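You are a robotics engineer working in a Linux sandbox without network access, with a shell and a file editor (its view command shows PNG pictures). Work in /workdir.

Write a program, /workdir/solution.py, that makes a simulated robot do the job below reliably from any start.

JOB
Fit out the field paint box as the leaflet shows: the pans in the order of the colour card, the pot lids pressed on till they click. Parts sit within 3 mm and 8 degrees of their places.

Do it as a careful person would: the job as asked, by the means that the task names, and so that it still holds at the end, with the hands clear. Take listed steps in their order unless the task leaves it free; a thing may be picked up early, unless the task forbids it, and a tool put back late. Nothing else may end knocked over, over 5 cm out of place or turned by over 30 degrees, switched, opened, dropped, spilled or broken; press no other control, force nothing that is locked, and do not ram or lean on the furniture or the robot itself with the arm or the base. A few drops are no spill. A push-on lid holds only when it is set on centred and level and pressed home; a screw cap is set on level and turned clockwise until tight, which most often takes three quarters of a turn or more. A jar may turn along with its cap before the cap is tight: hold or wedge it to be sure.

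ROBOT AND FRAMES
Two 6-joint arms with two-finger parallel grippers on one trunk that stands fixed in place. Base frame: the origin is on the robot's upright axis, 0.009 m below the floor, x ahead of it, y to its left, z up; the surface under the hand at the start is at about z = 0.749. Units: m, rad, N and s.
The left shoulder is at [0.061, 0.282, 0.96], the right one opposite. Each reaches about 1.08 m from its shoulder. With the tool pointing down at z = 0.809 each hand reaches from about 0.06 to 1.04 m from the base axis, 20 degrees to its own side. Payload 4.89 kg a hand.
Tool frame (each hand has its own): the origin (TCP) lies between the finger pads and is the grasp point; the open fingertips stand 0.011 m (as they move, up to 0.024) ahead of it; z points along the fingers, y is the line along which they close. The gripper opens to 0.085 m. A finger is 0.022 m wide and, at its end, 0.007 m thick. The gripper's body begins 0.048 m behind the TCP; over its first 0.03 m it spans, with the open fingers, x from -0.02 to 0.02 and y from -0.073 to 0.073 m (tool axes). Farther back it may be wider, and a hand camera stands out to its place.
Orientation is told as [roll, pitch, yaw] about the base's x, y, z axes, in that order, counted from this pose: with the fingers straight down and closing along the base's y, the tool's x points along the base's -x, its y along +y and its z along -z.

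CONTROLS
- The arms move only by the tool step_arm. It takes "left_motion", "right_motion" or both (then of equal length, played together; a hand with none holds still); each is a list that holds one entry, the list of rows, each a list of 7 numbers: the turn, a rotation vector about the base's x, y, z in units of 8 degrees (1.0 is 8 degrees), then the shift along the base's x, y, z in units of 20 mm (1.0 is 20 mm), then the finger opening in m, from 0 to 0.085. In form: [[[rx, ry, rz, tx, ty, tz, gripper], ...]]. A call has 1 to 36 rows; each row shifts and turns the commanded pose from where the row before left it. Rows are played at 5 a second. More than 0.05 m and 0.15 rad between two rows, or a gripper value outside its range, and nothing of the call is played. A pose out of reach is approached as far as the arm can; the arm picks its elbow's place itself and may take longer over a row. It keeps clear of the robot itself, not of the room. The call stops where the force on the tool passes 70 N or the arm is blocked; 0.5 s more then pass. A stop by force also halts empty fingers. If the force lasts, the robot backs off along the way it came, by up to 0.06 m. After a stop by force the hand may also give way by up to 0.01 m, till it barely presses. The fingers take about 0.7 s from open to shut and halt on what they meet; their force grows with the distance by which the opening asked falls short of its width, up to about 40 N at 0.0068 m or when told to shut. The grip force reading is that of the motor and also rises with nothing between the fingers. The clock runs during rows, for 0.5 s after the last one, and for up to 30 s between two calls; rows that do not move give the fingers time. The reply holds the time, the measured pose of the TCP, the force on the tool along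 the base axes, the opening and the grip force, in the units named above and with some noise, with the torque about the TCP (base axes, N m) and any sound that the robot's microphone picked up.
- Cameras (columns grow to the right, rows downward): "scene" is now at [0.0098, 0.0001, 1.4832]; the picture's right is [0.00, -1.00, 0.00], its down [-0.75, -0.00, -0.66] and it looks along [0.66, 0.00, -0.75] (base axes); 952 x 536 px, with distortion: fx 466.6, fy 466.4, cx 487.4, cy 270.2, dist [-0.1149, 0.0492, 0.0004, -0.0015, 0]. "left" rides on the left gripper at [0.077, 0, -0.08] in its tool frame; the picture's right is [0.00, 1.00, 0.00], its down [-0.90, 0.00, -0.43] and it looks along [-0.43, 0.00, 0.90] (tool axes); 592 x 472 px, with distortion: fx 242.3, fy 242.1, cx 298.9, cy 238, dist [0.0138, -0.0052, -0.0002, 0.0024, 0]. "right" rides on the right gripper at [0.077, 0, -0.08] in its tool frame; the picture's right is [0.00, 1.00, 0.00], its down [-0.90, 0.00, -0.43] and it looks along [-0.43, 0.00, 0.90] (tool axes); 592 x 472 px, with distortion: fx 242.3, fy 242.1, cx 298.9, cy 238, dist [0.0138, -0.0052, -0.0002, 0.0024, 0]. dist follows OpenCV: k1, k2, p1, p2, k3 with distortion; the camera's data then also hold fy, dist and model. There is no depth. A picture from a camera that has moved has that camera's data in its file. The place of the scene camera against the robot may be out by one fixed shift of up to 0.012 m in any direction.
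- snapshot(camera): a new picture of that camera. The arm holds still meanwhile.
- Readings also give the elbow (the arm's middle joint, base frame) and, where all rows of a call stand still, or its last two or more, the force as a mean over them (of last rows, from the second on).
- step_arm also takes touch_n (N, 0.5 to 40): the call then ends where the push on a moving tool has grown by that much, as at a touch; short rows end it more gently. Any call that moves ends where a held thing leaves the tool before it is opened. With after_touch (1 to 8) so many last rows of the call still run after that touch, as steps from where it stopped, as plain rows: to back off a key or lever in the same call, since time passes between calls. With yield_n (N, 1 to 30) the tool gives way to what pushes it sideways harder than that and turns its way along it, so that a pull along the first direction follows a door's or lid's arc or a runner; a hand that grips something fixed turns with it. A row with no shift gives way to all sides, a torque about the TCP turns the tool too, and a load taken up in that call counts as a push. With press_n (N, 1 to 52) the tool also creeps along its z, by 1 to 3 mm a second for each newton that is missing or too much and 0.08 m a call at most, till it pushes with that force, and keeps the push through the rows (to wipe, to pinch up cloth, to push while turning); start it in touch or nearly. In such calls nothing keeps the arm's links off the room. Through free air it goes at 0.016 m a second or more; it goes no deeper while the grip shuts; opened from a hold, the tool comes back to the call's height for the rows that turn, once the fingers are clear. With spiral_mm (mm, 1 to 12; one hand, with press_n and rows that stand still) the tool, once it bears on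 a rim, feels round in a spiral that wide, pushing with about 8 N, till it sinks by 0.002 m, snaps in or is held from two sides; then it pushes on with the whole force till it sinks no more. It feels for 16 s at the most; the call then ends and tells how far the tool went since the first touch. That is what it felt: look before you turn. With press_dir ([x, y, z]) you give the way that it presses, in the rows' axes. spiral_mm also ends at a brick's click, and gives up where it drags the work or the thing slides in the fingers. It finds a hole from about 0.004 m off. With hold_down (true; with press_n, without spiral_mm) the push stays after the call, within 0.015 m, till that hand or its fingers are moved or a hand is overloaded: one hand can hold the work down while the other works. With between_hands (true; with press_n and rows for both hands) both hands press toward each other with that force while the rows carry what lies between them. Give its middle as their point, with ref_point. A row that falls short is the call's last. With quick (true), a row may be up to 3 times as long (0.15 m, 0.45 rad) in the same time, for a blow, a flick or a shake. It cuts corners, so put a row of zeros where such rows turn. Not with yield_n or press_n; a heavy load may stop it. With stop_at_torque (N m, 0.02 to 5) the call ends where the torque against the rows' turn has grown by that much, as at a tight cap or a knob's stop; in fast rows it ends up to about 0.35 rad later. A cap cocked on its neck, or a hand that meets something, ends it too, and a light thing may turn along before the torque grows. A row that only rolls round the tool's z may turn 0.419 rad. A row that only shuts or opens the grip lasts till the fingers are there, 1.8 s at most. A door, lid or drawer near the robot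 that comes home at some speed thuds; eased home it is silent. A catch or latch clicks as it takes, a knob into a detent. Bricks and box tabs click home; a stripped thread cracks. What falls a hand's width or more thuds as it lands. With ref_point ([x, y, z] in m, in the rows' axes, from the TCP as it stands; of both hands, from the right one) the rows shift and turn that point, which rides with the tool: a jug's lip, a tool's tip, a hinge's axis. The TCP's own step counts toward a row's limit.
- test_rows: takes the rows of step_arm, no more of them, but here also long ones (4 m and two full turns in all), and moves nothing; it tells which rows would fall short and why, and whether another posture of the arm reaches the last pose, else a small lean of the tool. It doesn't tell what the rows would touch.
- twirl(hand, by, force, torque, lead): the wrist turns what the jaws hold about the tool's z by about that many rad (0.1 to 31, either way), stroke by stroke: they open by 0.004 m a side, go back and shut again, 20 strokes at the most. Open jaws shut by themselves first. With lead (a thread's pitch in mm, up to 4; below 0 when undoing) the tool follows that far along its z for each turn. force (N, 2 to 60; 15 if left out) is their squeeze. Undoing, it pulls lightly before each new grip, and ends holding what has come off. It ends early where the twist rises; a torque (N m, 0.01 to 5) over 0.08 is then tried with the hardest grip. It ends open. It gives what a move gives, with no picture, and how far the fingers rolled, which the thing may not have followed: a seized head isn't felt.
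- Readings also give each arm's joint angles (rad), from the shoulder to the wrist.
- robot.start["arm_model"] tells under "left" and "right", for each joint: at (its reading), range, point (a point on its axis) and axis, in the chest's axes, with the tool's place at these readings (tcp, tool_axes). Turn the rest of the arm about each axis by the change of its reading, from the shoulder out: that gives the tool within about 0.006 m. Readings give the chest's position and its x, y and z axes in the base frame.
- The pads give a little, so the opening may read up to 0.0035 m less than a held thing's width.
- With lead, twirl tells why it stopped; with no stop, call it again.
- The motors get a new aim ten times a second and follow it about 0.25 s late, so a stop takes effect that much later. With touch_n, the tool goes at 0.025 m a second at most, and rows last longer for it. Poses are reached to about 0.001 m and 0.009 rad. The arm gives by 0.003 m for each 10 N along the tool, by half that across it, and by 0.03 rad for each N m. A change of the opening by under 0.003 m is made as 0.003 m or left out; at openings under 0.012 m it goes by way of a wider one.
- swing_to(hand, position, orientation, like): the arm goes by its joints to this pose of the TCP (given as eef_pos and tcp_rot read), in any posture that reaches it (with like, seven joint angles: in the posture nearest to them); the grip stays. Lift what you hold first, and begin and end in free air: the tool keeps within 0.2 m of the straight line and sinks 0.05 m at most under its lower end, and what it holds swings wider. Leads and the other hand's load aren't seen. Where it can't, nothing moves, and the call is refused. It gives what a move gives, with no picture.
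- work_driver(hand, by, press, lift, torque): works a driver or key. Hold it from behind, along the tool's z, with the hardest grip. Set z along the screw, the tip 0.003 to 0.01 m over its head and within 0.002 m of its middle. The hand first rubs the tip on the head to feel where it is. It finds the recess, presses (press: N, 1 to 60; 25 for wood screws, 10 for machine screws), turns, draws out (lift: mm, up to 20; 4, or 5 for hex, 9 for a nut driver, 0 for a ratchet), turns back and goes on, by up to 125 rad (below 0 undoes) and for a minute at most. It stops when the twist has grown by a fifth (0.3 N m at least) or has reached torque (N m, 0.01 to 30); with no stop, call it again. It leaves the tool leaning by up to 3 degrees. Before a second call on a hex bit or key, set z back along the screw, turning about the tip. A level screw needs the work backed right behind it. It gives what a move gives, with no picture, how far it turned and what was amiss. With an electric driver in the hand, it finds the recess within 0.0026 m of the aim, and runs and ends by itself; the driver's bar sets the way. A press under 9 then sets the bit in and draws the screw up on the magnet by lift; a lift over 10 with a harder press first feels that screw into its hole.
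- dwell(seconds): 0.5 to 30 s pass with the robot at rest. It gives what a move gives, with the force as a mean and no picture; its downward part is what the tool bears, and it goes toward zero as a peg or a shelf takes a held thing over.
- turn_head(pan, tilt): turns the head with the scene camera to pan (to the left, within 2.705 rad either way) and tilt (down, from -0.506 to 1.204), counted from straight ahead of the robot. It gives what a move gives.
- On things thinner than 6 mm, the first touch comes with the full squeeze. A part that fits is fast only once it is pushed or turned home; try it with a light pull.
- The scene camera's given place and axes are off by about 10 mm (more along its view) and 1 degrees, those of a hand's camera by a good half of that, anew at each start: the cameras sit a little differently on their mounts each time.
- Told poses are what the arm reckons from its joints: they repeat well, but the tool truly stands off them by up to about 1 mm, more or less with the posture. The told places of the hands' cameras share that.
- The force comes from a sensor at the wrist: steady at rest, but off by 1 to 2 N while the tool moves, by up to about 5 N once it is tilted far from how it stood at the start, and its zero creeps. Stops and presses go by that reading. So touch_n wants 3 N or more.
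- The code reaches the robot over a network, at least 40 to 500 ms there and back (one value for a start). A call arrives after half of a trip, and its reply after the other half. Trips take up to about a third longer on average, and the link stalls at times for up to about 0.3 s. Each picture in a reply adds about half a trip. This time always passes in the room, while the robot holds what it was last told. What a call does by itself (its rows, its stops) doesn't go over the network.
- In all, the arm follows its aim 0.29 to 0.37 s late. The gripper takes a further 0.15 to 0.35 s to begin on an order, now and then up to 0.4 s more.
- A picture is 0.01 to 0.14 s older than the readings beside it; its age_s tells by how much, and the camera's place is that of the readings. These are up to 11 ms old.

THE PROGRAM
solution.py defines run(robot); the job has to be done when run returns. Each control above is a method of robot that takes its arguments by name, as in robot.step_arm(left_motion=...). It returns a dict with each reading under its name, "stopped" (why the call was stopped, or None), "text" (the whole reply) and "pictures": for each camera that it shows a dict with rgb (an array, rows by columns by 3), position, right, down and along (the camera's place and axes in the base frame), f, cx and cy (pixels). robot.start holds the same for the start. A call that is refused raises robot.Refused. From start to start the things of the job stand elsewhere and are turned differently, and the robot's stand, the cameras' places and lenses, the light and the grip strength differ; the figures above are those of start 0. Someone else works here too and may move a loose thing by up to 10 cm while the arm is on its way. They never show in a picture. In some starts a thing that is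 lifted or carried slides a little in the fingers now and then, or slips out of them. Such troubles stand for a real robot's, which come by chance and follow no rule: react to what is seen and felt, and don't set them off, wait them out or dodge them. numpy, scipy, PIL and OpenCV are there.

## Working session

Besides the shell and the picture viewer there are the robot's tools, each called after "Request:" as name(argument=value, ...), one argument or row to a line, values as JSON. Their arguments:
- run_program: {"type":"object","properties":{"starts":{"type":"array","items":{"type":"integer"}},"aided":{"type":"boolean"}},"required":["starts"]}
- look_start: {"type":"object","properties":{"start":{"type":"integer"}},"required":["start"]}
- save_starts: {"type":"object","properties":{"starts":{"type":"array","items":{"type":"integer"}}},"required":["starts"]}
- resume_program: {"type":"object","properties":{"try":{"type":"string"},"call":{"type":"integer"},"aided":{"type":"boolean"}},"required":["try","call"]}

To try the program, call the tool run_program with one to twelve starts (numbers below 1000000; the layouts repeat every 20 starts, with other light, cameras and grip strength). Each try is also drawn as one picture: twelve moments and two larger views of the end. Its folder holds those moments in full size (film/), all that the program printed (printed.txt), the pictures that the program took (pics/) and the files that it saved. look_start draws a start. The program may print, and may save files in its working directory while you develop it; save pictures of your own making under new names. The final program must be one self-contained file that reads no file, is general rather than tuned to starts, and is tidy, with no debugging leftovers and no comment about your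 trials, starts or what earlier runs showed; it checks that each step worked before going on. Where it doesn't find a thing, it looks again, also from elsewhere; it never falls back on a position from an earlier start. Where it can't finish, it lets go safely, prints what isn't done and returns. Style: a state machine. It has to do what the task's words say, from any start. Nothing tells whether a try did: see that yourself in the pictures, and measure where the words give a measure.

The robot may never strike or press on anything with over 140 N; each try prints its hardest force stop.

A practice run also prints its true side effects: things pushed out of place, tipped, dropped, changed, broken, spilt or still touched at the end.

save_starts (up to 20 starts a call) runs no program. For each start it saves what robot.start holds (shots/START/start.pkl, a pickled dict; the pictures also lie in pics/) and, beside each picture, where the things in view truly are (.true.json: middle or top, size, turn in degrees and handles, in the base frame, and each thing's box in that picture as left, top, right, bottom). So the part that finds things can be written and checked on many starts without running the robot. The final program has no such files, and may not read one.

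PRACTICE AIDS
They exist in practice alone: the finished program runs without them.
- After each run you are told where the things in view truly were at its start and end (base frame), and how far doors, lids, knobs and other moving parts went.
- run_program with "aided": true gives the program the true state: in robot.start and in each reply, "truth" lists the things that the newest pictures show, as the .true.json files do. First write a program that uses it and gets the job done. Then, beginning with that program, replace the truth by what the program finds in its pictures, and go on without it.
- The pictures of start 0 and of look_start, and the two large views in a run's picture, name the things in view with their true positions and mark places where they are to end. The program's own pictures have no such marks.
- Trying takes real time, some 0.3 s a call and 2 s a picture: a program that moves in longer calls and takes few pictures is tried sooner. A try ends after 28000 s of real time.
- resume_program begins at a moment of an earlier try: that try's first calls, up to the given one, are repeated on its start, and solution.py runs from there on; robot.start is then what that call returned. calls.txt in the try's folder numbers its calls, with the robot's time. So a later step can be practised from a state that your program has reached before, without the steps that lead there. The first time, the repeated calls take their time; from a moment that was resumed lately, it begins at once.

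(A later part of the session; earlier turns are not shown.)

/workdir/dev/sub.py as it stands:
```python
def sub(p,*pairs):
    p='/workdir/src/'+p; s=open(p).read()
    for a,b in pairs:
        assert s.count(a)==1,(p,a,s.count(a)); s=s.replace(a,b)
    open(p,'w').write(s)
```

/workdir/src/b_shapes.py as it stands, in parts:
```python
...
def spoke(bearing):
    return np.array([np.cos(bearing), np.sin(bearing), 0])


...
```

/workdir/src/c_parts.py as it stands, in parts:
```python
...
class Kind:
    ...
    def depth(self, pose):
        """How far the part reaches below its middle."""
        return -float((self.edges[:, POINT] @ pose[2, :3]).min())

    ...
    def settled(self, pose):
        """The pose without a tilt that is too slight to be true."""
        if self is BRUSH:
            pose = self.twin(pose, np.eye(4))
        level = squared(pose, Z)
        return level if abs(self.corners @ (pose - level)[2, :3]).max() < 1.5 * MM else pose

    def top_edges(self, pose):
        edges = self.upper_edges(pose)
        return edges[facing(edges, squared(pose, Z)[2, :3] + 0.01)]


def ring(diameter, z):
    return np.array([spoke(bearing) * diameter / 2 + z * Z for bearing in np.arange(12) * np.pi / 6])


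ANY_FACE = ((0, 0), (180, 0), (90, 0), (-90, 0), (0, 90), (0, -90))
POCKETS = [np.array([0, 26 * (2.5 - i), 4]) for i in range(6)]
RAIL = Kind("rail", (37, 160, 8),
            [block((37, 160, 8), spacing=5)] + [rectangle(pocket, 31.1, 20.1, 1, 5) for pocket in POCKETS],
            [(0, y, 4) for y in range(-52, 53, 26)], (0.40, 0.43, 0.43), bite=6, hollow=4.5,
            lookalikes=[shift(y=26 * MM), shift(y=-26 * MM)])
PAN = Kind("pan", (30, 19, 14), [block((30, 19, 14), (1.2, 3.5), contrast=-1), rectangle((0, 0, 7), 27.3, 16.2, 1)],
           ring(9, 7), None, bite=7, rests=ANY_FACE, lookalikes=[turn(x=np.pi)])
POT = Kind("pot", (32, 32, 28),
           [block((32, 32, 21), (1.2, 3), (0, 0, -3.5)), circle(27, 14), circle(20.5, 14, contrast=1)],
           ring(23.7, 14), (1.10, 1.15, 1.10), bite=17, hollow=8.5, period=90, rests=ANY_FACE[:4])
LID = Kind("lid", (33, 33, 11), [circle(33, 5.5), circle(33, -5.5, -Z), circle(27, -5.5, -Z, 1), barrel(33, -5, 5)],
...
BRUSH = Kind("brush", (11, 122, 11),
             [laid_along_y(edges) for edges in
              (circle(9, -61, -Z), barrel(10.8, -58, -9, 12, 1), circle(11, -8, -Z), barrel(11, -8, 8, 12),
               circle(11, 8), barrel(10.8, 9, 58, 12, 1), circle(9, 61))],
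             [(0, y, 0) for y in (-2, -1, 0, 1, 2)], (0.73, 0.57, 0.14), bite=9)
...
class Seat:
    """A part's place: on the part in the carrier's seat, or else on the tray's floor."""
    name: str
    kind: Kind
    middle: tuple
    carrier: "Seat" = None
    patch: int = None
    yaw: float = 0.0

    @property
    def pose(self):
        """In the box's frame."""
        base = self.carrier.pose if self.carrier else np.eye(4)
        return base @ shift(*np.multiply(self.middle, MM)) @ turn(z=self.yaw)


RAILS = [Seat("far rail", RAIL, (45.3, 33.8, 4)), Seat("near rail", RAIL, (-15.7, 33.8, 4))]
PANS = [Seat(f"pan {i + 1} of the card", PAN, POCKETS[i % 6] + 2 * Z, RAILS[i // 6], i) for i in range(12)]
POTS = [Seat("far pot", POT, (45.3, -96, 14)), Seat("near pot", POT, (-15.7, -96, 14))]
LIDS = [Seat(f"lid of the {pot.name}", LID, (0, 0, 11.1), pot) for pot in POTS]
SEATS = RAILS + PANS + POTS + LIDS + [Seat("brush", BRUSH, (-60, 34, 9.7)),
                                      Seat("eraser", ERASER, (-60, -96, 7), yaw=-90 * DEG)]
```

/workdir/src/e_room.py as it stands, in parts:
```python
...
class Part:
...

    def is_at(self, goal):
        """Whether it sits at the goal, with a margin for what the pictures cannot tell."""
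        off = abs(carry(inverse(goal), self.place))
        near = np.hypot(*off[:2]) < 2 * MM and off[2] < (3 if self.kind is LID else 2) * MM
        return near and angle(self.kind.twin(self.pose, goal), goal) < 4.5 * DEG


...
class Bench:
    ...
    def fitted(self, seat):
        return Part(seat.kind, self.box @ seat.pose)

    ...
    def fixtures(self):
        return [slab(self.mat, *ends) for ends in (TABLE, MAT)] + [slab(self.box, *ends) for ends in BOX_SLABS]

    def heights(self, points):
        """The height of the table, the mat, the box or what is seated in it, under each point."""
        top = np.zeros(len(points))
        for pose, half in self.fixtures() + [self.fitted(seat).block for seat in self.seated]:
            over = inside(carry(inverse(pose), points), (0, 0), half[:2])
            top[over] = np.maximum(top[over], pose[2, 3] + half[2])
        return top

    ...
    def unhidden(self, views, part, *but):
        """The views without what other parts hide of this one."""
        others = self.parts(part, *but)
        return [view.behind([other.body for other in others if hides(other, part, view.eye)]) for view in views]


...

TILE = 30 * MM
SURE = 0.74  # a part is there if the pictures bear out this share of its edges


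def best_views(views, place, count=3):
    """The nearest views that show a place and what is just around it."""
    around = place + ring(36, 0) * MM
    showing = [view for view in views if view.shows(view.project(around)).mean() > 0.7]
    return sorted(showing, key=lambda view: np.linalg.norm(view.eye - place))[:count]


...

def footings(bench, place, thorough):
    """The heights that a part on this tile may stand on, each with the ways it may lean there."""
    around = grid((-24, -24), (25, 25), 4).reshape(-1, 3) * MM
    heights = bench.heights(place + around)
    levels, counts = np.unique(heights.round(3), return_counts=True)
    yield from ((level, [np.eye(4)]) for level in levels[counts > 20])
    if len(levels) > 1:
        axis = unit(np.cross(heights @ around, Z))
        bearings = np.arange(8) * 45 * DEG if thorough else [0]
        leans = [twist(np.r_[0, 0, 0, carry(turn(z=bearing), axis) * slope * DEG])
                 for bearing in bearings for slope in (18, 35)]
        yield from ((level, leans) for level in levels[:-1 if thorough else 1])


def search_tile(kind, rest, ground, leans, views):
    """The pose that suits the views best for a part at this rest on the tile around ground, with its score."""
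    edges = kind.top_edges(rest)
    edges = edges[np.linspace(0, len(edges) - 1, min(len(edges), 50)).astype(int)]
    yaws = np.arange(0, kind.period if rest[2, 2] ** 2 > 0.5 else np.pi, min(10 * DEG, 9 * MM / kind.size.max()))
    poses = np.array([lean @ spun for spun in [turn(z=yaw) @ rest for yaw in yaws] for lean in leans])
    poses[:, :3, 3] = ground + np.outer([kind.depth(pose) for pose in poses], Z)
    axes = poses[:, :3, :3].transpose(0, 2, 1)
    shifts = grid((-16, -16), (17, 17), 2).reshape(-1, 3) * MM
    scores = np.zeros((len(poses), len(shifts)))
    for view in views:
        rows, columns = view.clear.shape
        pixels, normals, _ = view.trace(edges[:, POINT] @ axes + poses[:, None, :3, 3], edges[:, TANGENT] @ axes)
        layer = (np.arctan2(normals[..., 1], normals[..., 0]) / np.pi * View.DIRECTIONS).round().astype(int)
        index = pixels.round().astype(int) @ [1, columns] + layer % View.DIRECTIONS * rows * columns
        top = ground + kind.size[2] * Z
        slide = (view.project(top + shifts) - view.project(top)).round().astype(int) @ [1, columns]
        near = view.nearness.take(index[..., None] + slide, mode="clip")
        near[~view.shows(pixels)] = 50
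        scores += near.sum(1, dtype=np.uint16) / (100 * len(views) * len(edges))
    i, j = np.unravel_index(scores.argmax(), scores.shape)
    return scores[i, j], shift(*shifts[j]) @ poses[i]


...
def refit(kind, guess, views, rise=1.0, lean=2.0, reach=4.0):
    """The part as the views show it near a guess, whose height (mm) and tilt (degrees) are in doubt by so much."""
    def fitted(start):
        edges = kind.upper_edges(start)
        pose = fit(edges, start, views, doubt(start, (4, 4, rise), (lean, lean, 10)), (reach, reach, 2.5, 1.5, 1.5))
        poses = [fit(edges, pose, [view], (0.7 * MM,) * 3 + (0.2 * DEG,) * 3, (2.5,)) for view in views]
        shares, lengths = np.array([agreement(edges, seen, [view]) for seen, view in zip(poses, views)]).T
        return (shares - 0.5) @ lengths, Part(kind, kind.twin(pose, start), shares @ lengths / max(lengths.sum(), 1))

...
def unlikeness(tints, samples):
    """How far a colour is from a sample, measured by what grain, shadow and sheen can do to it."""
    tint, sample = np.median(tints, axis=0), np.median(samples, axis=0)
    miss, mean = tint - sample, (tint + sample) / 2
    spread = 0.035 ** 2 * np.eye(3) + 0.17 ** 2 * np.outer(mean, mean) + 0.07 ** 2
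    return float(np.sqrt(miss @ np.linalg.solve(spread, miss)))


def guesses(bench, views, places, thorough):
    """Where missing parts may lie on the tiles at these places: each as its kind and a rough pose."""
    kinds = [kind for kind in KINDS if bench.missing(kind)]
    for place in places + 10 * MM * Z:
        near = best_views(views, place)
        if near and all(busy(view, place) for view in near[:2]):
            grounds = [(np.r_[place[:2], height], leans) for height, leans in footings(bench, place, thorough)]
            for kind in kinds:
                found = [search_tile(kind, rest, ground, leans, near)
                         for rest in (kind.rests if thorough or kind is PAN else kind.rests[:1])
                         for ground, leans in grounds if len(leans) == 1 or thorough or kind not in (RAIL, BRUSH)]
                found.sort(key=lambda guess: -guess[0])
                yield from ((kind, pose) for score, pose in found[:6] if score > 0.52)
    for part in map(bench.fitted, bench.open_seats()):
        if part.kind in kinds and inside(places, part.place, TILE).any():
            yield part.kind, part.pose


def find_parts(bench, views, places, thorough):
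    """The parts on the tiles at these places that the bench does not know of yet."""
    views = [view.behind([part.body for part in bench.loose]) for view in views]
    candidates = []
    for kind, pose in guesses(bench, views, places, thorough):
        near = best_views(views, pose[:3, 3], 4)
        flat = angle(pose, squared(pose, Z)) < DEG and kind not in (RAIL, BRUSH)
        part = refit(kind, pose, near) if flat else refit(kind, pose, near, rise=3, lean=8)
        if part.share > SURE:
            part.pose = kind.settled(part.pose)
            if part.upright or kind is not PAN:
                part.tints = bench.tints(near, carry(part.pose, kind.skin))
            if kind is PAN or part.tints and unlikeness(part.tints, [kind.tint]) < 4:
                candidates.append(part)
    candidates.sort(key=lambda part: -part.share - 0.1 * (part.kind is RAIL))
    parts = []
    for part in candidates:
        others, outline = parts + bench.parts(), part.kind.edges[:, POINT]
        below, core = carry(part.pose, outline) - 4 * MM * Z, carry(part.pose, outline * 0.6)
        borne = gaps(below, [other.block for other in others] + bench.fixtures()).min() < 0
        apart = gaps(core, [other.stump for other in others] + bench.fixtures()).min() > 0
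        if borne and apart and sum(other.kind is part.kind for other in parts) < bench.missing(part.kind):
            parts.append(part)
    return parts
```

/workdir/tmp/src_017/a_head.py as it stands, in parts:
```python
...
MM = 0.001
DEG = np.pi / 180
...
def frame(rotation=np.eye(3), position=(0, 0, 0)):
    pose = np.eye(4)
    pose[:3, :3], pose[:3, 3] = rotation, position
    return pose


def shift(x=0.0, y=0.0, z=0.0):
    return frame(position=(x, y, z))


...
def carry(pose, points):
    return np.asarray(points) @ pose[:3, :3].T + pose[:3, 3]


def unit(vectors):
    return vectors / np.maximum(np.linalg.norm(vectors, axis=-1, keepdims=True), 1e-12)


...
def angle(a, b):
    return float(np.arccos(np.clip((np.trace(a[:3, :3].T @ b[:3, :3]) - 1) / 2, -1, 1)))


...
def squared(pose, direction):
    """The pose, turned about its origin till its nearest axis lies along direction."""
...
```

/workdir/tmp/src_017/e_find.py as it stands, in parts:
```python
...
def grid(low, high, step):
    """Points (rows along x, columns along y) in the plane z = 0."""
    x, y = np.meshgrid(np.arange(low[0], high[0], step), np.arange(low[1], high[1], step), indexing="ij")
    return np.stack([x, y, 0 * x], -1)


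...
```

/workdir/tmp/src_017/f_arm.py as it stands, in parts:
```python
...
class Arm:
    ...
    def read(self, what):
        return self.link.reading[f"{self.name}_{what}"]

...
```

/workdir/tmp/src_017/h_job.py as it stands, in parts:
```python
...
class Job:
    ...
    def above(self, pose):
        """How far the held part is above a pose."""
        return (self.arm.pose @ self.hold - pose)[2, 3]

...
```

View /workdir/tmp/a.png

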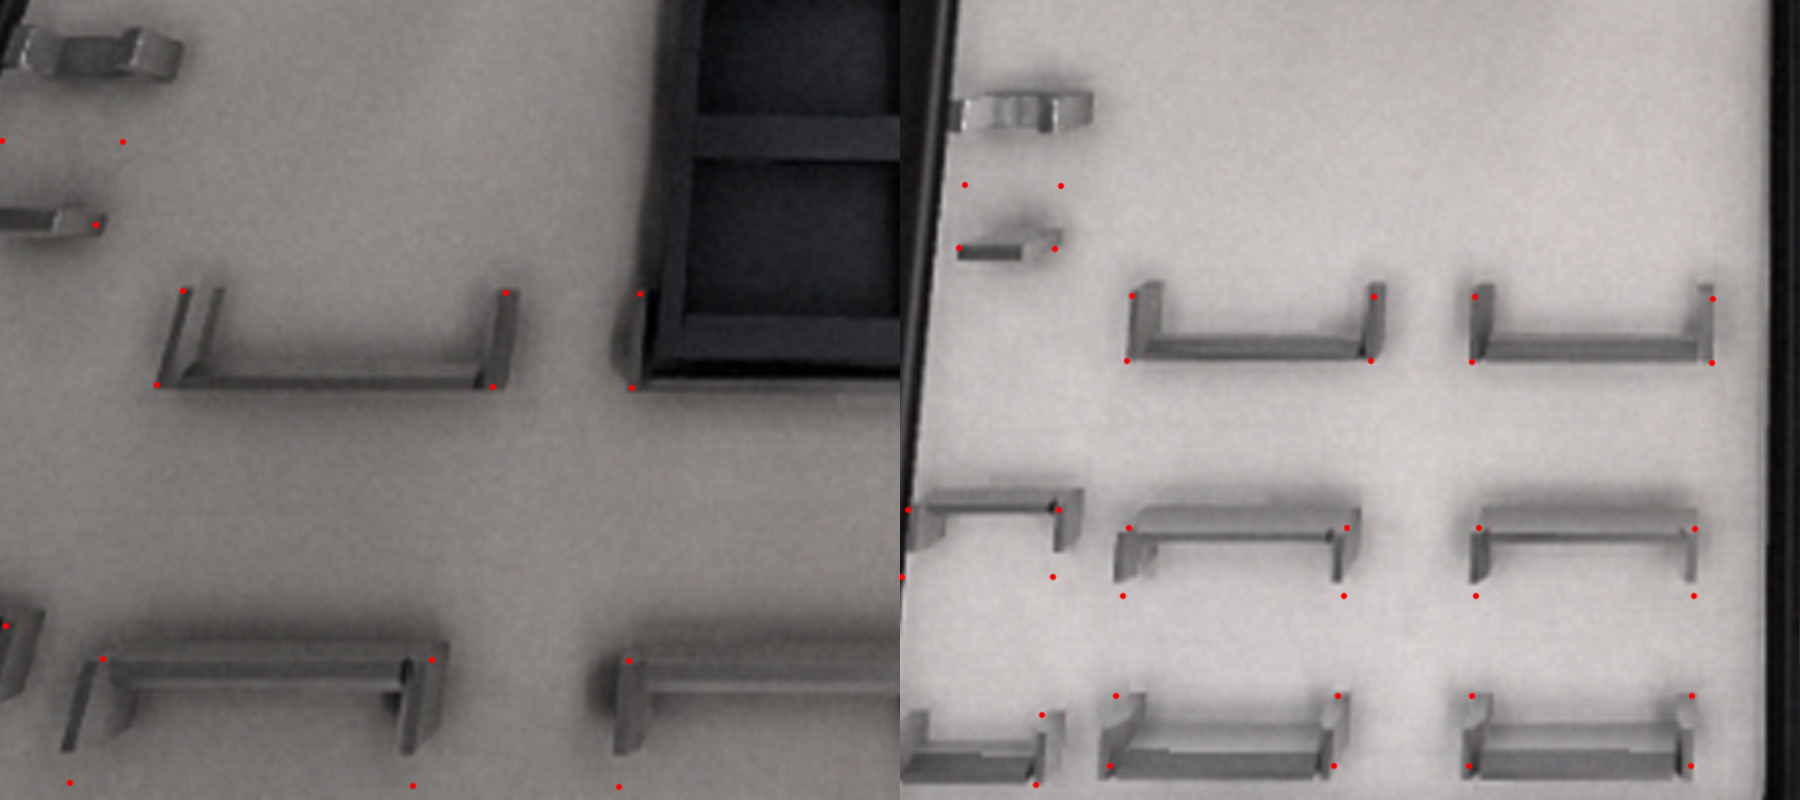

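```bash
cd /workdir/dev && export OMP_NUM_THREADS=1 && python3 - <<'E'
from sub import sub
sub('c_parts.py',
('''    yaw: float = 0.0

''','''    yaw: float = 0.0
    bracket: tuple = None  # at either end along y: how far from the middle, and its size

'''),
('''RAILS = [Seat("far rail", RAIL, (45.3, 33.8, 4)), Seat("near rail", RAIL, (-15.7, 33.8, 4))]
''','''ROWS = {"far": 45.3, "near": -15.7}
RAILS = [Seat(f"{row} rail", RAIL, (x, 33.8, 4), bracket=(77, (43, 12, 5.5))) for row, x in ROWS.items()]
'''),
('''POTS = [Seat("far pot", POT, (45.3, -96, 14)), Seat("near pot", POT, (-15.7, -96, 14))]
''','''POTS = [Seat(f"{row} pot", POT, (x, -96, 14), bracket=(14, (38, 10, 9))) for row, x in ROWS.items()]
'''),
('''[Seat("brush", BRUSH, (-60, 34, 9.7)),''','''[Seat("brush", BRUSH, (-60, 34, 9.7), bracket=(50, (18, 27, 9))),'''),
('''yaw=-90 * DEG)]''','''yaw=-90 * DEG, bracket=(17.5, (26, 9, 5.5)))]'''),
('''           ring(9, 7), None, bite=7''','''           ring(9, 7), WHITE, bite=7'''),
('''(1.10, 1.15, 1.10), bite=17''','''WHITE, bite=17'''),
('''ANY_FACE = (''','''WHITE = (1.10, 1.15, 1.10)
ANY_FACE = ('''),
)
s=open('/workdir/src/e_room.py').read()
a=s.index('def footings'); b=s.index('    axes = poses[:, :3, :3].transpose')
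s=s[:a]+'''def footings(bench, place, thorough):
    """The heights that a part on this tile may stand on, each with the ways it may lean there (rotation vectors)."""
    around = grid((-24, -24), (25, 25), 4).reshape(-1, 3) * MM
    heights = bench.heights(place + around)
    levels, counts = np.unique(heights.round(3), return_counts=True)
    yield from ((level, np.zeros((1, 3))) for level in levels[counts > 20])
    axes, lifts = [unit(np.cross(heights @ around, Z))], [0] if len(levels) > 1 else []
    if thorough:
        axes = ring(2, 0, 8)
        lifts = np.arange(0, bench.heights(place + 2 * around).max() - levels[0] + 2 * MM, 5 * MM)
    leans = np.array([np.zeros(3)] + [axis * slope * DEG for axis in axes for slope in (18, 35)])
    yield from ((levels[0] + lift, leans) for lift in lifts)


def search_tile(kind, rest, ground, leans, relief, views):
    """The pose that suits the views best for a part at this rest on the tile around ground, with its score."""
    edges = kind.top_edges(rest)
    edges = edges[np.linspace(0, len(edges) - 1, min(len(edges), 50)).astype(int)]
    yaws = np.arange(0, kind.period if rest[2, 2] ** 2 > 0.5 else np.pi, min(10 * DEG, 9 * MM / kind.size.max()))
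    spun = (Rotation.from_rotvec(np.outer(yaws, Z)).as_matrix() @ rest[:3, :3])[:, None]
    leans = (leans[:, None] @ spun).reshape(-1, 3) * [min(1, 35 * MM / kind.size[1]), 1, 1]  # long parts pitch less
    rotations = spun.repeat(len(leans) // len(yaws), axis=0)[:, 0] @ Rotation.from_rotvec(leans).as_matrix()
    poses = np.array([frame(rotation, ground + kind.depth(rotation) * Z) for rotation in rotations])
'''+s[b:]
open('/workdir/src/e_room.py','w').write(s)
sub('c_parts.py',('''def ring(diameter, z):
    return np.array([spoke(bearing) * diameter / 2 + z * Z for bearing in np.arange(12) * np.pi / 6])''','''def ring(diameter, z, count=12):
    return np.array([spoke(bearing) * diameter / 2 + z * Z for bearing in np.arange(count) * 2 * np.pi / count])'''))
sub('e_room.py',
('''    spun = (Rotation.from_rotvec(np.outer(yaws, Z)).as_matrix() @ rest[:3, :3])[:, None]
    leans = (leans[:, None] @ spun).reshape(-1, 3) * [min(1, 35 * MM / kind.size[1]), 1, 1]  # long parts pitch less
    rotations = spun.repeat(len(leans) // len(yaws), axis=0)[:, 0] @ Rotation.from_rotvec(leans).as_matrix()
''','''    spun = Rotation.from_rotvec(np.outer(yaws, Z)).as_matrix() @ rest[:3, :3]
    tips = (leans @ spun).reshape(-1, 3) * [min(1, 35 * MM / kind.size[1]), 1, 1]  # long parts pitch less
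    rotations = spun.repeat(len(leans), axis=0) @ Rotation.from_rotvec(tips).as_matrix()
'''),
('''    shifts = grid((-16, -16), (17, 17), 2).reshape(-1, 3) * MM
    scores = np.zeros((len(poses), len(shifts)))
''','''    scores = np.where(poses[:, 2, 3:] > relief - 2 * MM, 0.0, -1.0)
'''),
('top + shifts) -','top + SHIFTS) -'),('shift(*shifts[j])','shift(*SHIFTS[j])'),
('''TILE = 30 * MM
''','''TILE = 30 * MM
SHIFTS = grid((-16, -16), (17, 17), 2).reshape(-1, 3) * MM  # within a tile
'''),
('''            for kind in kinds:
                found = [search_tile(kind, rest, ground, leans, near)
                         for rest in (kind.rests if thorough or kind is PAN else kind.rests[:1])
                         for ground, leans in grounds if len(leans) == 1 or thorough or kind not in (RAIL, BRUSH)]
                found.sort(key=lambda guess: -guess[0])
                yield from ((kind, pose) for score, pose in found[:6] if score > 0.52)
''','''            relief = bench.heights(place + SHIFTS)
            for kind in kinds:
                found = [(*search_tile(kind, rest, ground, leans, relief, near), len(leans) == 1)
                         for rest in (kind.rests if thorough or kind is PAN else kind.rests[:1])
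                         for ground, leans in grounds]
                found.sort(key=lambda guess: -guess[0])
                yield from ((kind, pose, flat) for score, pose, flat in found[:10 if thorough else 6] if score > 0.52)
'''),
('''            yield part.kind, part.pose
''','''            yield part.kind, part.pose, False
'''),
('each as its kind and a rough pose."""','each as its kind, a rough pose and if it is flat."""'),
('''    for kind, pose in guesses(bench, views, places, thorough):
        near = best_views(views, pose[:3, 3], 4)
        flat = angle(pose, squared(pose, Z)) < DEG and kind not in (RAIL, BRUSH)
        part = refit(kind, pose, near) if flat else refit(kind, pose, near, rise=3, lean=8)
        if part.share > SURE:
            part.pose = kind.settled(part.pose)
            if part.upright or kind is not PAN:
                part.tints = bench.tints(near, carry(part.pose, kind.skin))
            if kind is PAN or part.tints and unlikeness(part.tints, [kind.tint]) < 4:
                candidates.append(part)
''','''    for kind, pose, flat in guesses(bench, views, places, thorough):
        near = best_views(views, pose[:3, 3], 4)
        doubts = {} if flat and kind not in (RAIL, BRUSH) else {"rise": 3, "lean": 8}
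        part = refit(kind, pose, near, **doubts)
        if thorough and part.share > 0.55:
            near = bench.unhidden(near, part)
            part = refit(kind, part.pose, near, **doubts)
        if part.share > SURE:
            part.pose = kind.settled(part.pose)
            tints = bench.tints(near, part.skin)
            if part.shows_paint or tints and unlikeness(tints, [kind.tint]) < 4:
                part.tints = tints if part.shows_paint else []
                candidates.append(part)
'''),
('''bench.fixtures()).min() < 0
''','''bench.fixtures() + bench.brackets()).min() < 0
'''),
('''    def is_at(self, goal):''','''    @property
    def shows_paint(self):
        return self.kind is PAN and self.upright

    @property
    def skin(self):
        """Points at which its colour shows from above."""
        return carry(self.pose, self.kind.skin) if self.upright else self.place + ring(8, 4) * MM

    def is_at(self, goal):'''),
('''    def heights(self, points):''','''    def brackets(self):
        return [(self.box @ shift(seat.middle[0] * MM, (seat.middle[1] + end * seat.bracket[0]) * MM),
                 np.multiply(seat.bracket[1], (0.5, 0.5, 1)) * MM) for seat in SEATS if seat.bracket for end in (-1, 1)]

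    def heights(self, points):'''),
('''in self.fixtures() + [self.fitted(seat).block for seat in self.seated]:''','''in self.fixtures() + self.brackets() + [self.fitted(seat).block for seat in self.seated]:'''),
)
E
(python3 bm.py a 11:563 11:1072 11:1242 12:164 15:788 14:191 14:215 14:475 14:707 15:153 15:309 15:716 > ../tmp/o1 &  python3 bm.py b 16:151 16:174 16:547 16:636 17:378 17:580 17:635 17:96 17:277 11:81 11:1454 15:96 15:550 > ../tmp/o2; wait); cat ../tmp/o1 ../tmp/o2
```

```text
11:563 ['lid'] [('lid', 0.76, [11.0, -2.0, 14.0], 0)] 1
11:1072 ['brush'] [] 61
11:1242 ['brush'] [] 53
12:164 ['rail'] [('rail', 0.94, [44.0, 33.0, 8.0], 0)] 3
15:788 ['lid'] [('lid', 0.87, [-11.0, -121.0, 17.0], 90)] 13
14:191 ['pan'] [('pan', 0.94, [15.0, -57.0, 10.0], 165)] 6
14:215 ['pan'] [('pan', 0.94, [15.0, -57.0, 10.0], 165)] 5
14:475 ['pan'] [('pan', 0.96, [-14.0, 24.0, 17.0], 180)] 5
14:707 ['pot'] [('pot', 0.93, [81.0, -170.0, 10.0], 90)] 15
15:153 ['pan'] [('pan', 0.99, [-19.0, -17.0, 15.0], 180)] 6
15:309 ['pan'] [('pan', 1.0, [-7.0, 51.0, 15.0], 0)] 5
15:716 ['pot'] [('pot', 0.89, [108.0, 46.0, 21.0], 33)] 1
16:151 ['pan'] [('pan', 0.94, [18.0, 21.0, 11.0], 171)] 7
16:174 ['pan'] [('pan', 0.97, [-23.0, 101.0, 15.0], 180)] 4
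16:547 ['pot'] [('pot', 0.89, [16.0, -59.0, 18.0], 116)] 31
16:636 ['lid'] [('lid', 0.93, [47.0, -142.0, 11.0], 132)] 16
17:378 ['pan'] [('pan', 1.0, [10.0, 27.0, 13.0], 21)] 6
17:580 ['pot'] [('pot', 0.78, [70.0, -124.0, 28.0], 35)] 15
17:635 ['lid'] [('lid', 1.0, [47.0, -180.0, -1.0], 180)] 1
17:96 ['rail'] [('rail', 0.96, [-10.0, 11.0, 7.0], 2)] 3
17:277 ['pan'] [('pan', 0.99, [52.0, 47.0, 16.0], 0)] 6
11:81 ['rail'] [('rail', 0.97, [69.0, 83.0, 17.0], 12)] 3
11:1454 ['eraser'] [('eraser', 0.95, [-7.0, 41.0, 24.0], 0)] 2
15:96 ['rail'] [('rail', 0.94, [-15.0, 34.0, 4.0], 0)] 3
15:550 ['pan'] [('pan', 0.84, [8.0, -122.0, 9.0], 90)] 4
```

```bash
cd /workdir && ls && cat build.sh && wc -l src/*.py && cat src/a_head.py src/b_shapes.py src/c_parts.py
```

```text
build.sh
dev
pics
runs
shots
solution.py
src
start0
tmp
#!/bin/bash
# dev build: build.sh [maxcalls];  final: build.sh final
cd /workdir
if [ "$1" = final ]; then cat src/[a-z]_*.py | grep -v 'note("' > solution.py
else (cat src/[a-z]_*.py dev/log.py; echo "_MAXCALLS=${1:-1500}; _MAXSETBACKS=${2:-6}") > solution.py; fi
python3 -c "import ast;ast.parse(open('/workdir/solution.py').read())"; wc -l solution.py
   86 src/a_head.py
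   72 src/b_shapes.py
  126 src/c_parts.py
  176 src/d_view.py
   57 src/e_find.py
  282 src/e_room.py
  164 src/f_arm.py
  101 src/g_plan.py
  512 src/h_job.py
 1576 total
"""Fits out the field paint box as its leaflet shows."""

import itertools
from collections import Counter
from copy import copy
from dataclasses import dataclass, field
from enum import Enum, auto
from functools import cache, cached_property

import cv2
import numpy as np
from scipy.optimize import least_squares, linear_sum_assignment
from scipy.spatial.transform import Rotation

MM = 0.001
DEG = np.pi / 180
X, Y, Z = np.eye(3)


# ---------------------------------------------------------------- poses (4 x 4 matrices)

def frame(rotation=np.eye(3), position=(0, 0, 0)):
    pose = np.eye(4)
    pose[:3, :3], pose[:3, 3] = rotation, position
    return pose


def shift(x=0.0, y=0.0, z=0.0):
    return frame(position=(x, y, z))


def turn(x=0.0, y=0.0, z=0.0):
    return frame(Rotation.from_euler("xyz", [x, y, z]).as_matrix())


def twist(step):
    """The pose for a shift and a rotation vector, six numbers in all."""
    return frame(Rotation.from_rotvec(step[3:]).as_matrix(), step[:3])


def untwist(pose):
    return np.r_[pose[:3, 3], Rotation.from_matrix(pose[:3, :3]).as_rotvec()]


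def inverse(pose):
    return frame(pose[:3, :3].T, -pose[:3, :3].T @ pose[:3, 3])


def carry(pose, points):
    return np.asarray(points) @ pose[:3, :3].T + pose[:3, 3]


def unit(vectors):
    return vectors / np.maximum(np.linalg.norm(vectors, axis=-1, keepdims=True), 1e-12)


def distance(a, b):
    return float(np.linalg.norm(a[:3, 3] - b[:3, 3]))


def angle(a, b):
    return float(np.arccos(np.clip((np.trace(a[:3, :3].T @ b[:3, :3]) - 1) / 2, -1, 1)))


def tilt(pose):
    return float(np.arccos(np.clip(pose[2, 2], -1, 1)))


def heading(pose):
    """The yaw of a pose, taken from its y axis."""
    return float(np.arctan2(-pose[0, 1], pose[1, 1]))


def squared(pose, direction):
    """The pose, turned about its origin till its nearest axis lies along direction."""
    along = direction @ pose[:3, :3]
    k = np.argmax(abs(along))
    cross = np.cross(pose[:3, k] * np.sign(along[k]), direction)
    swing = Rotation.from_rotvec(unit(cross) * np.arcsin(np.linalg.norm(cross)))
    return frame(swing.as_matrix() @ pose[:3, :3], pose[:3, 3])


def corners(low, high):
    return np.array(list(itertools.product(*zip(low, high))), float)


# ---------------------------------------------------------------- edge models
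# An edge model is a table with one row for each sample point of an edge. The columns:
POINT, TANGENT, FACE_A, FACE_B = (slice(i, i + 3) for i in (0, 3, 6, 9))
LENGTH = 12    # of the piece of edge that the point stands for
CONTRAST = 13  # 1: darker inside the outline than outside, -1: lighter, 0: not known
ROUNDED = 14   # 1: on a round surface, so seen only as a silhouette


def line(start, end, face_a, face_b, contrast=0, rounded=0, spacing=3.0):
    """Samples of a straight edge between two faces. Lengths are given in mm."""
    start, end = np.array(start, float), np.array(end, float)
    length = np.linalg.norm(end - start)
    count = max(1, round(length / spacing) - 1)
    return np.array([np.r_[(start + share * (end - start)) * MM, unit(end - start), face_a, face_b,
                           length / count * MM, contrast, rounded]
                     for share in np.arange(1, count + 1) / (count + 1)])


def rectangle(centre, size_x, size_y, contrast=0, spacing=3.0):
    """An outline drawn on a face that looks up."""
    points = centre + np.array([[1, 1, 0], [-1, 1, 0], [-1, -1, 0], [1, -1, 0]]) * [size_x, size_y, 0] / 2
    return np.vstack([line(points[i - 1], points[i], Z, Z, contrast, spacing=spacing) for i in range(4)])


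def block(size, foot=(0, 0), centre=(0, 0, 0), contrast=0, spacing=3.0):
    """A block whose foot may be chamfered, by (width, height)."""
    half, edges = np.array(size) / 2, []
    for out in (X, Y, -X, -Y):
        along = np.cross(Z, out)
        top, knee, sole = ([centre + (out + end * along) * (half - inset) + z * Z for end in (-1, 1)]
                           for inset, z in ((0, half[2]), (0, foot[1] - half[2]), (foot[0], -half[2])))
        edges += [line(*top, Z, out, contrast, spacing=spacing), line(top[1], knee[1], out, along, spacing=spacing)]
        slope = unit(out * foot[1] - Z * foot[0]) if any(foot) else out
        edges += [line(*sole, slope, -Z, spacing=spacing), line(*knee, out, slope, rounded=1, spacing=spacing)]
    return np.vstack(edges)


def spoke(bearing):
    return np.array([np.cos(bearing), np.sin(bearing), 0])


def circle(diameter, z, face=Z, contrast=0):
    """A cylinder's rim, or with a contrast the mouth of a hole."""
    count = round(diameter)
    return np.array([np.r_[(out * diameter / 2 + z * Z) * MM, np.cross(face, out), face, face if contrast else out,
                           np.pi * diameter / count * MM, contrast, 0]
                     for out in map(spoke, np.arange(count) * 2 * np.pi / count)])


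def barrel(diameter, low, high, facets=24, contrast=0):
    """The silhouette of a cylinder's side."""
    half = np.pi / facets
    return np.vstack([line(spoke(b) * diameter / 2 + low * Z, spoke(b) * diameter / 2 + high * Z,
                           spoke(b - half), spoke(b + half), contrast, rounded=1)
                      for b in np.arange(facets) * 2 * half])


def laid_along_y(edges):
    edges = edges.copy()
    for columns in (POINT, TANGENT, FACE_A, FACE_B):
        edges[:, columns] = np.roll(edges[:, columns], -1, axis=1)
    return edges


def facing(edges, eye):
    """Which samples are seen from eye, a point (or several) in the model's frame."""
    sight = unit(eye[..., None, :] - edges[:, POINT])
    a, b = (sight * edges[:, FACE_A]).sum(-1), (sight * edges[:, FACE_B]).sum(-1)
    front, back = np.maximum(a, b), np.minimum(a, b)
    return (front > 0) & ((back <= 0) | (back > 0.12) & (edges[:, ROUNDED] == 0))


# ---------------------------------------------------------------- the box and its parts (sizes in mm)
# The box's frame lies in the middle of the tray's floor, with x toward the open lid.

PATCHES = np.array([(167.3 + 27.32 * row, 1.0 + 37.22 * (2.5 - column), -1.6)
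                    for row in (1, -1) for column in range(6)])
CARD_EDGES = np.vstack([rectangle(patch, 35.3, 32.7, contrast=1, spacing=8) for patch in PATCHES])
FLOOR_EDGES = np.vstack([line(-inward * half - along * reach, -inward * half + along * reach, inward, inward, spacing=8)
                         for axis, half, along, reach in ((X, 77.3, Y, 120), (Y, 128.3, X, 70))
                         for inward in (axis, -axis)])
BOX_EDGES = np.vstack([CARD_EDGES, FLOOR_EDGES])
BOX = (-84, -135, -6.3), (253, 135, 10)
BOX_SLABS = [((-84, -135, -9), (253, 135, 0)), ((-84, 128, -9), (253, 135, 10)), ((-84, -135, -9), (253, -128, 10)),
             ((-84, -135, -9), (-77, 135, 10)), ((77, -135, -9), (92, 135, 10)), ((246, -135, -9), (253, 135, 10))]

MAT_ON_BOX = shift(80 * MM, 0, -6.3 * MM)
MAT = (-180, -410, -9), (180, 410, 0)
MAT_TINT = np.array([0.42, 0.48, 0.52])
TABLE = (-262, -700, -50), (600, 700, -9)
ELBOW_ROOM = 555 * MM  # to either side of the mat's middle


class Kind:
    """What one kind of part is like. Its frame lies in its middle, and the fingers close along its x."""

    def __init__(self, name, size, edges, skin, tint, bite, squash=0.0, hollow=0.0, period=180, rests=((0, 0),),
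                 lookalikes=()):
        self.name, self.size, self.edges = name, np.array(size) * MM, np.vstack(edges)
        self.skin, self.tint = np.array(skin) * MM, tint  # where its colour shows, and that colour
        self.bite = bite * MM                             # how far down its sides the fingers go
        self.squash = squash * MM                         # how far each pad sinks into it
        self.hollow = hollow * MM                         # how far another part can sink into its top
        self.period = period * DEG                        # the turn about z after which it looks the same
        self.rests = [turn(x * DEG, y * DEG) for x, y in rests]
        self.lookalikes = lookalikes                      # moves after which it looks nearly the same
        self.corners = corners(-self.size / 2, self.size / 2)

    def depth(self, pose):
        """How far the part reaches below its middle."""
        return -float((self.edges[:, POINT] @ pose[2, :3]).min())

    def upper_edges(self, pose):
        """The edges that stand clear of the shadow on the ground."""
        up = squared(pose, Z)[2, :3]
        edges = self.edges if self is BRUSH else self.edges[self.edges[:, POINT] @ up > 0]
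        if self is PAN:  # its white upper face is lighter than anything beside it
            outline = edges[:, POINT] @ up > abs(self.size @ up) / 2 - 0.1 * MM
            outline &= (edges[:, ROUNDED] == 0) & (edges[:, CONTRAST] <= 0)
            edges[outline, CONTRAST] = -np.sign(np.cross(edges[outline, POINT], edges[outline, TANGENT]) @ up)
        return edges

    def twin(self, pose, like):
        """Of the poses in which the part looks the same, the one nearest to like."""
        if self is BRUSH:
            up = like[:3, 2] @ pose[:3, :3]
            pose = pose @ turn(y=np.arctan2(up[0], up[2]))
        local = inverse(pose) @ like
        yaw = np.arctan2(local[1, 0] - local[0, 1], local[0, 0] + local[1, 1])
        return pose @ turn(z=round(yaw / self.period) * self.period)

    def settled(self, pose):
        """The pose without a tilt that is too slight to be true."""
        if self is BRUSH:
            pose = self.twin(pose, np.eye(4))
        level = squared(pose, Z)
        return level if abs(self.corners @ (pose - level)[2, :3]).max() < 1.5 * MM else pose

    def top_edges(self, pose):
        edges = self.upper_edges(pose)
        return edges[facing(edges, squared(pose, Z)[2, :3] + 0.01)]


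def ring(diameter, z, count=12):
    return np.array([spoke(bearing) * diameter / 2 + z * Z for bearing in np.arange(count) * 2 * np.pi / count])


WHITE = (1.10, 1.15, 1.10)
ANY_FACE = ((0, 0), (180, 0), (90, 0), (-90, 0), (0, 90), (0, -90))
POCKETS = [np.array([0, 26 * (2.5 - i), 4]) for i in range(6)]
RAIL = Kind("rail", (37, 160, 8),
            [block((37, 160, 8), spacing=5)] + [rectangle(pocket, 31.1, 20.1, 1, 5) for pocket in POCKETS],
            [(0, y, 4) for y in range(-52, 53, 26)], (0.40, 0.43, 0.43), bite=6, hollow=4.5,
            lookalikes=[shift(y=26 * MM), shift(y=-26 * MM)])
PAN = Kind("pan", (30, 19, 14), [block((30, 19, 14), (1.2, 3.5), contrast=-1), rectangle((0, 0, 7), 27.3, 16.2, 1)],
           ring(9, 7), WHITE, bite=7, rests=ANY_FACE, lookalikes=[turn(x=np.pi)])
POT = Kind("pot", (32, 32, 28),
           [block((32, 32, 21), (1.2, 3), (0, 0, -3.5)), circle(27, 14), circle(20.5, 14, contrast=1)],
           ring(23.7, 14), WHITE, bite=17, hollow=8.5, period=90, rests=ANY_FACE[:4])
LID = Kind("lid", (33, 33, 11), [circle(33, 5.5), circle(33, -5.5, -Z), circle(27, -5.5, -Z, 1), barrel(33, -5, 5)],
           ring(20, 5.5), (0.36, 0.72, 0.99), bite=8.5, period=1, rests=ANY_FACE[:4], lookalikes=[turn(x=np.pi)])
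BRUSH = Kind("brush", (11, 122, 11),
             [laid_along_y(edges) for edges in
              (circle(9, -61, -Z), barrel(10.8, -58, -9, 12, 1), circle(11, -8, -Z), barrel(11, -8, 8, 12),
               circle(11, 8), barrel(10.8, 9, 58, 12, 1), circle(9, 61))],
             [(0, y, 0) for y in (-2, -1, 0, 1, 2)], (0.73, 0.57, 0.14), bite=9)
ERASER = Kind("eraser", (38, 20, 14), [block((38, 19.8, 14), (1.2, 3))], ring(10, 3), (0.71, 0.93, 0.79),
              bite=7, squash=1, rests=ANY_FACE[:4])
KINDS = (RAIL, BRUSH, POT, LID, ERASER, PAN)


@dataclass(eq=False)
class Seat:
    """A part's place: on the part in the carrier's seat, or else on the tray's floor."""
    name: str
    kind: Kind
    middle: tuple
    carrier: "Seat" = None
    patch: int = None
    yaw: float = 0.0
    bracket: tuple = None  # at either end along y: how far from the middle, and its size

    @property
    def pose(self):
        """In the box's frame."""
        base = self.carrier.pose if self.carrier else np.eye(4)
        return base @ shift(*np.multiply(self.middle, MM)) @ turn(z=self.yaw)


ROWS = {"far": 45.3, "near": -15.7}
RAILS = [Seat(f"{row} rail", RAIL, (x, 33.8, 4), bracket=(77, (43, 12, 5.5))) for row, x in ROWS.items()]
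PANS = [Seat(f"pan {i + 1} of the card", PAN, POCKETS[i % 6] + 2 * Z, RAILS[i // 6], i) for i in range(12)]
POTS = [Seat(f"{row} pot", POT, (x, -96, 14), bracket=(14, (38, 10, 9))) for row, x in ROWS.items()]
LIDS = [Seat(f"lid of the {pot.name}", LID, (0, 0, 11.1), pot) for pot in POTS]
SEATS = RAILS + PANS + POTS + LIDS + [Seat("brush", BRUSH, (-60, 34, 9.7), bracket=(50, (18, 27, 9))),
                                      Seat("eraser", ERASER, (-60, -96, 7), yaw=-90 * DEG, bracket=(17.5, (26, 9, 5.5)))]
```

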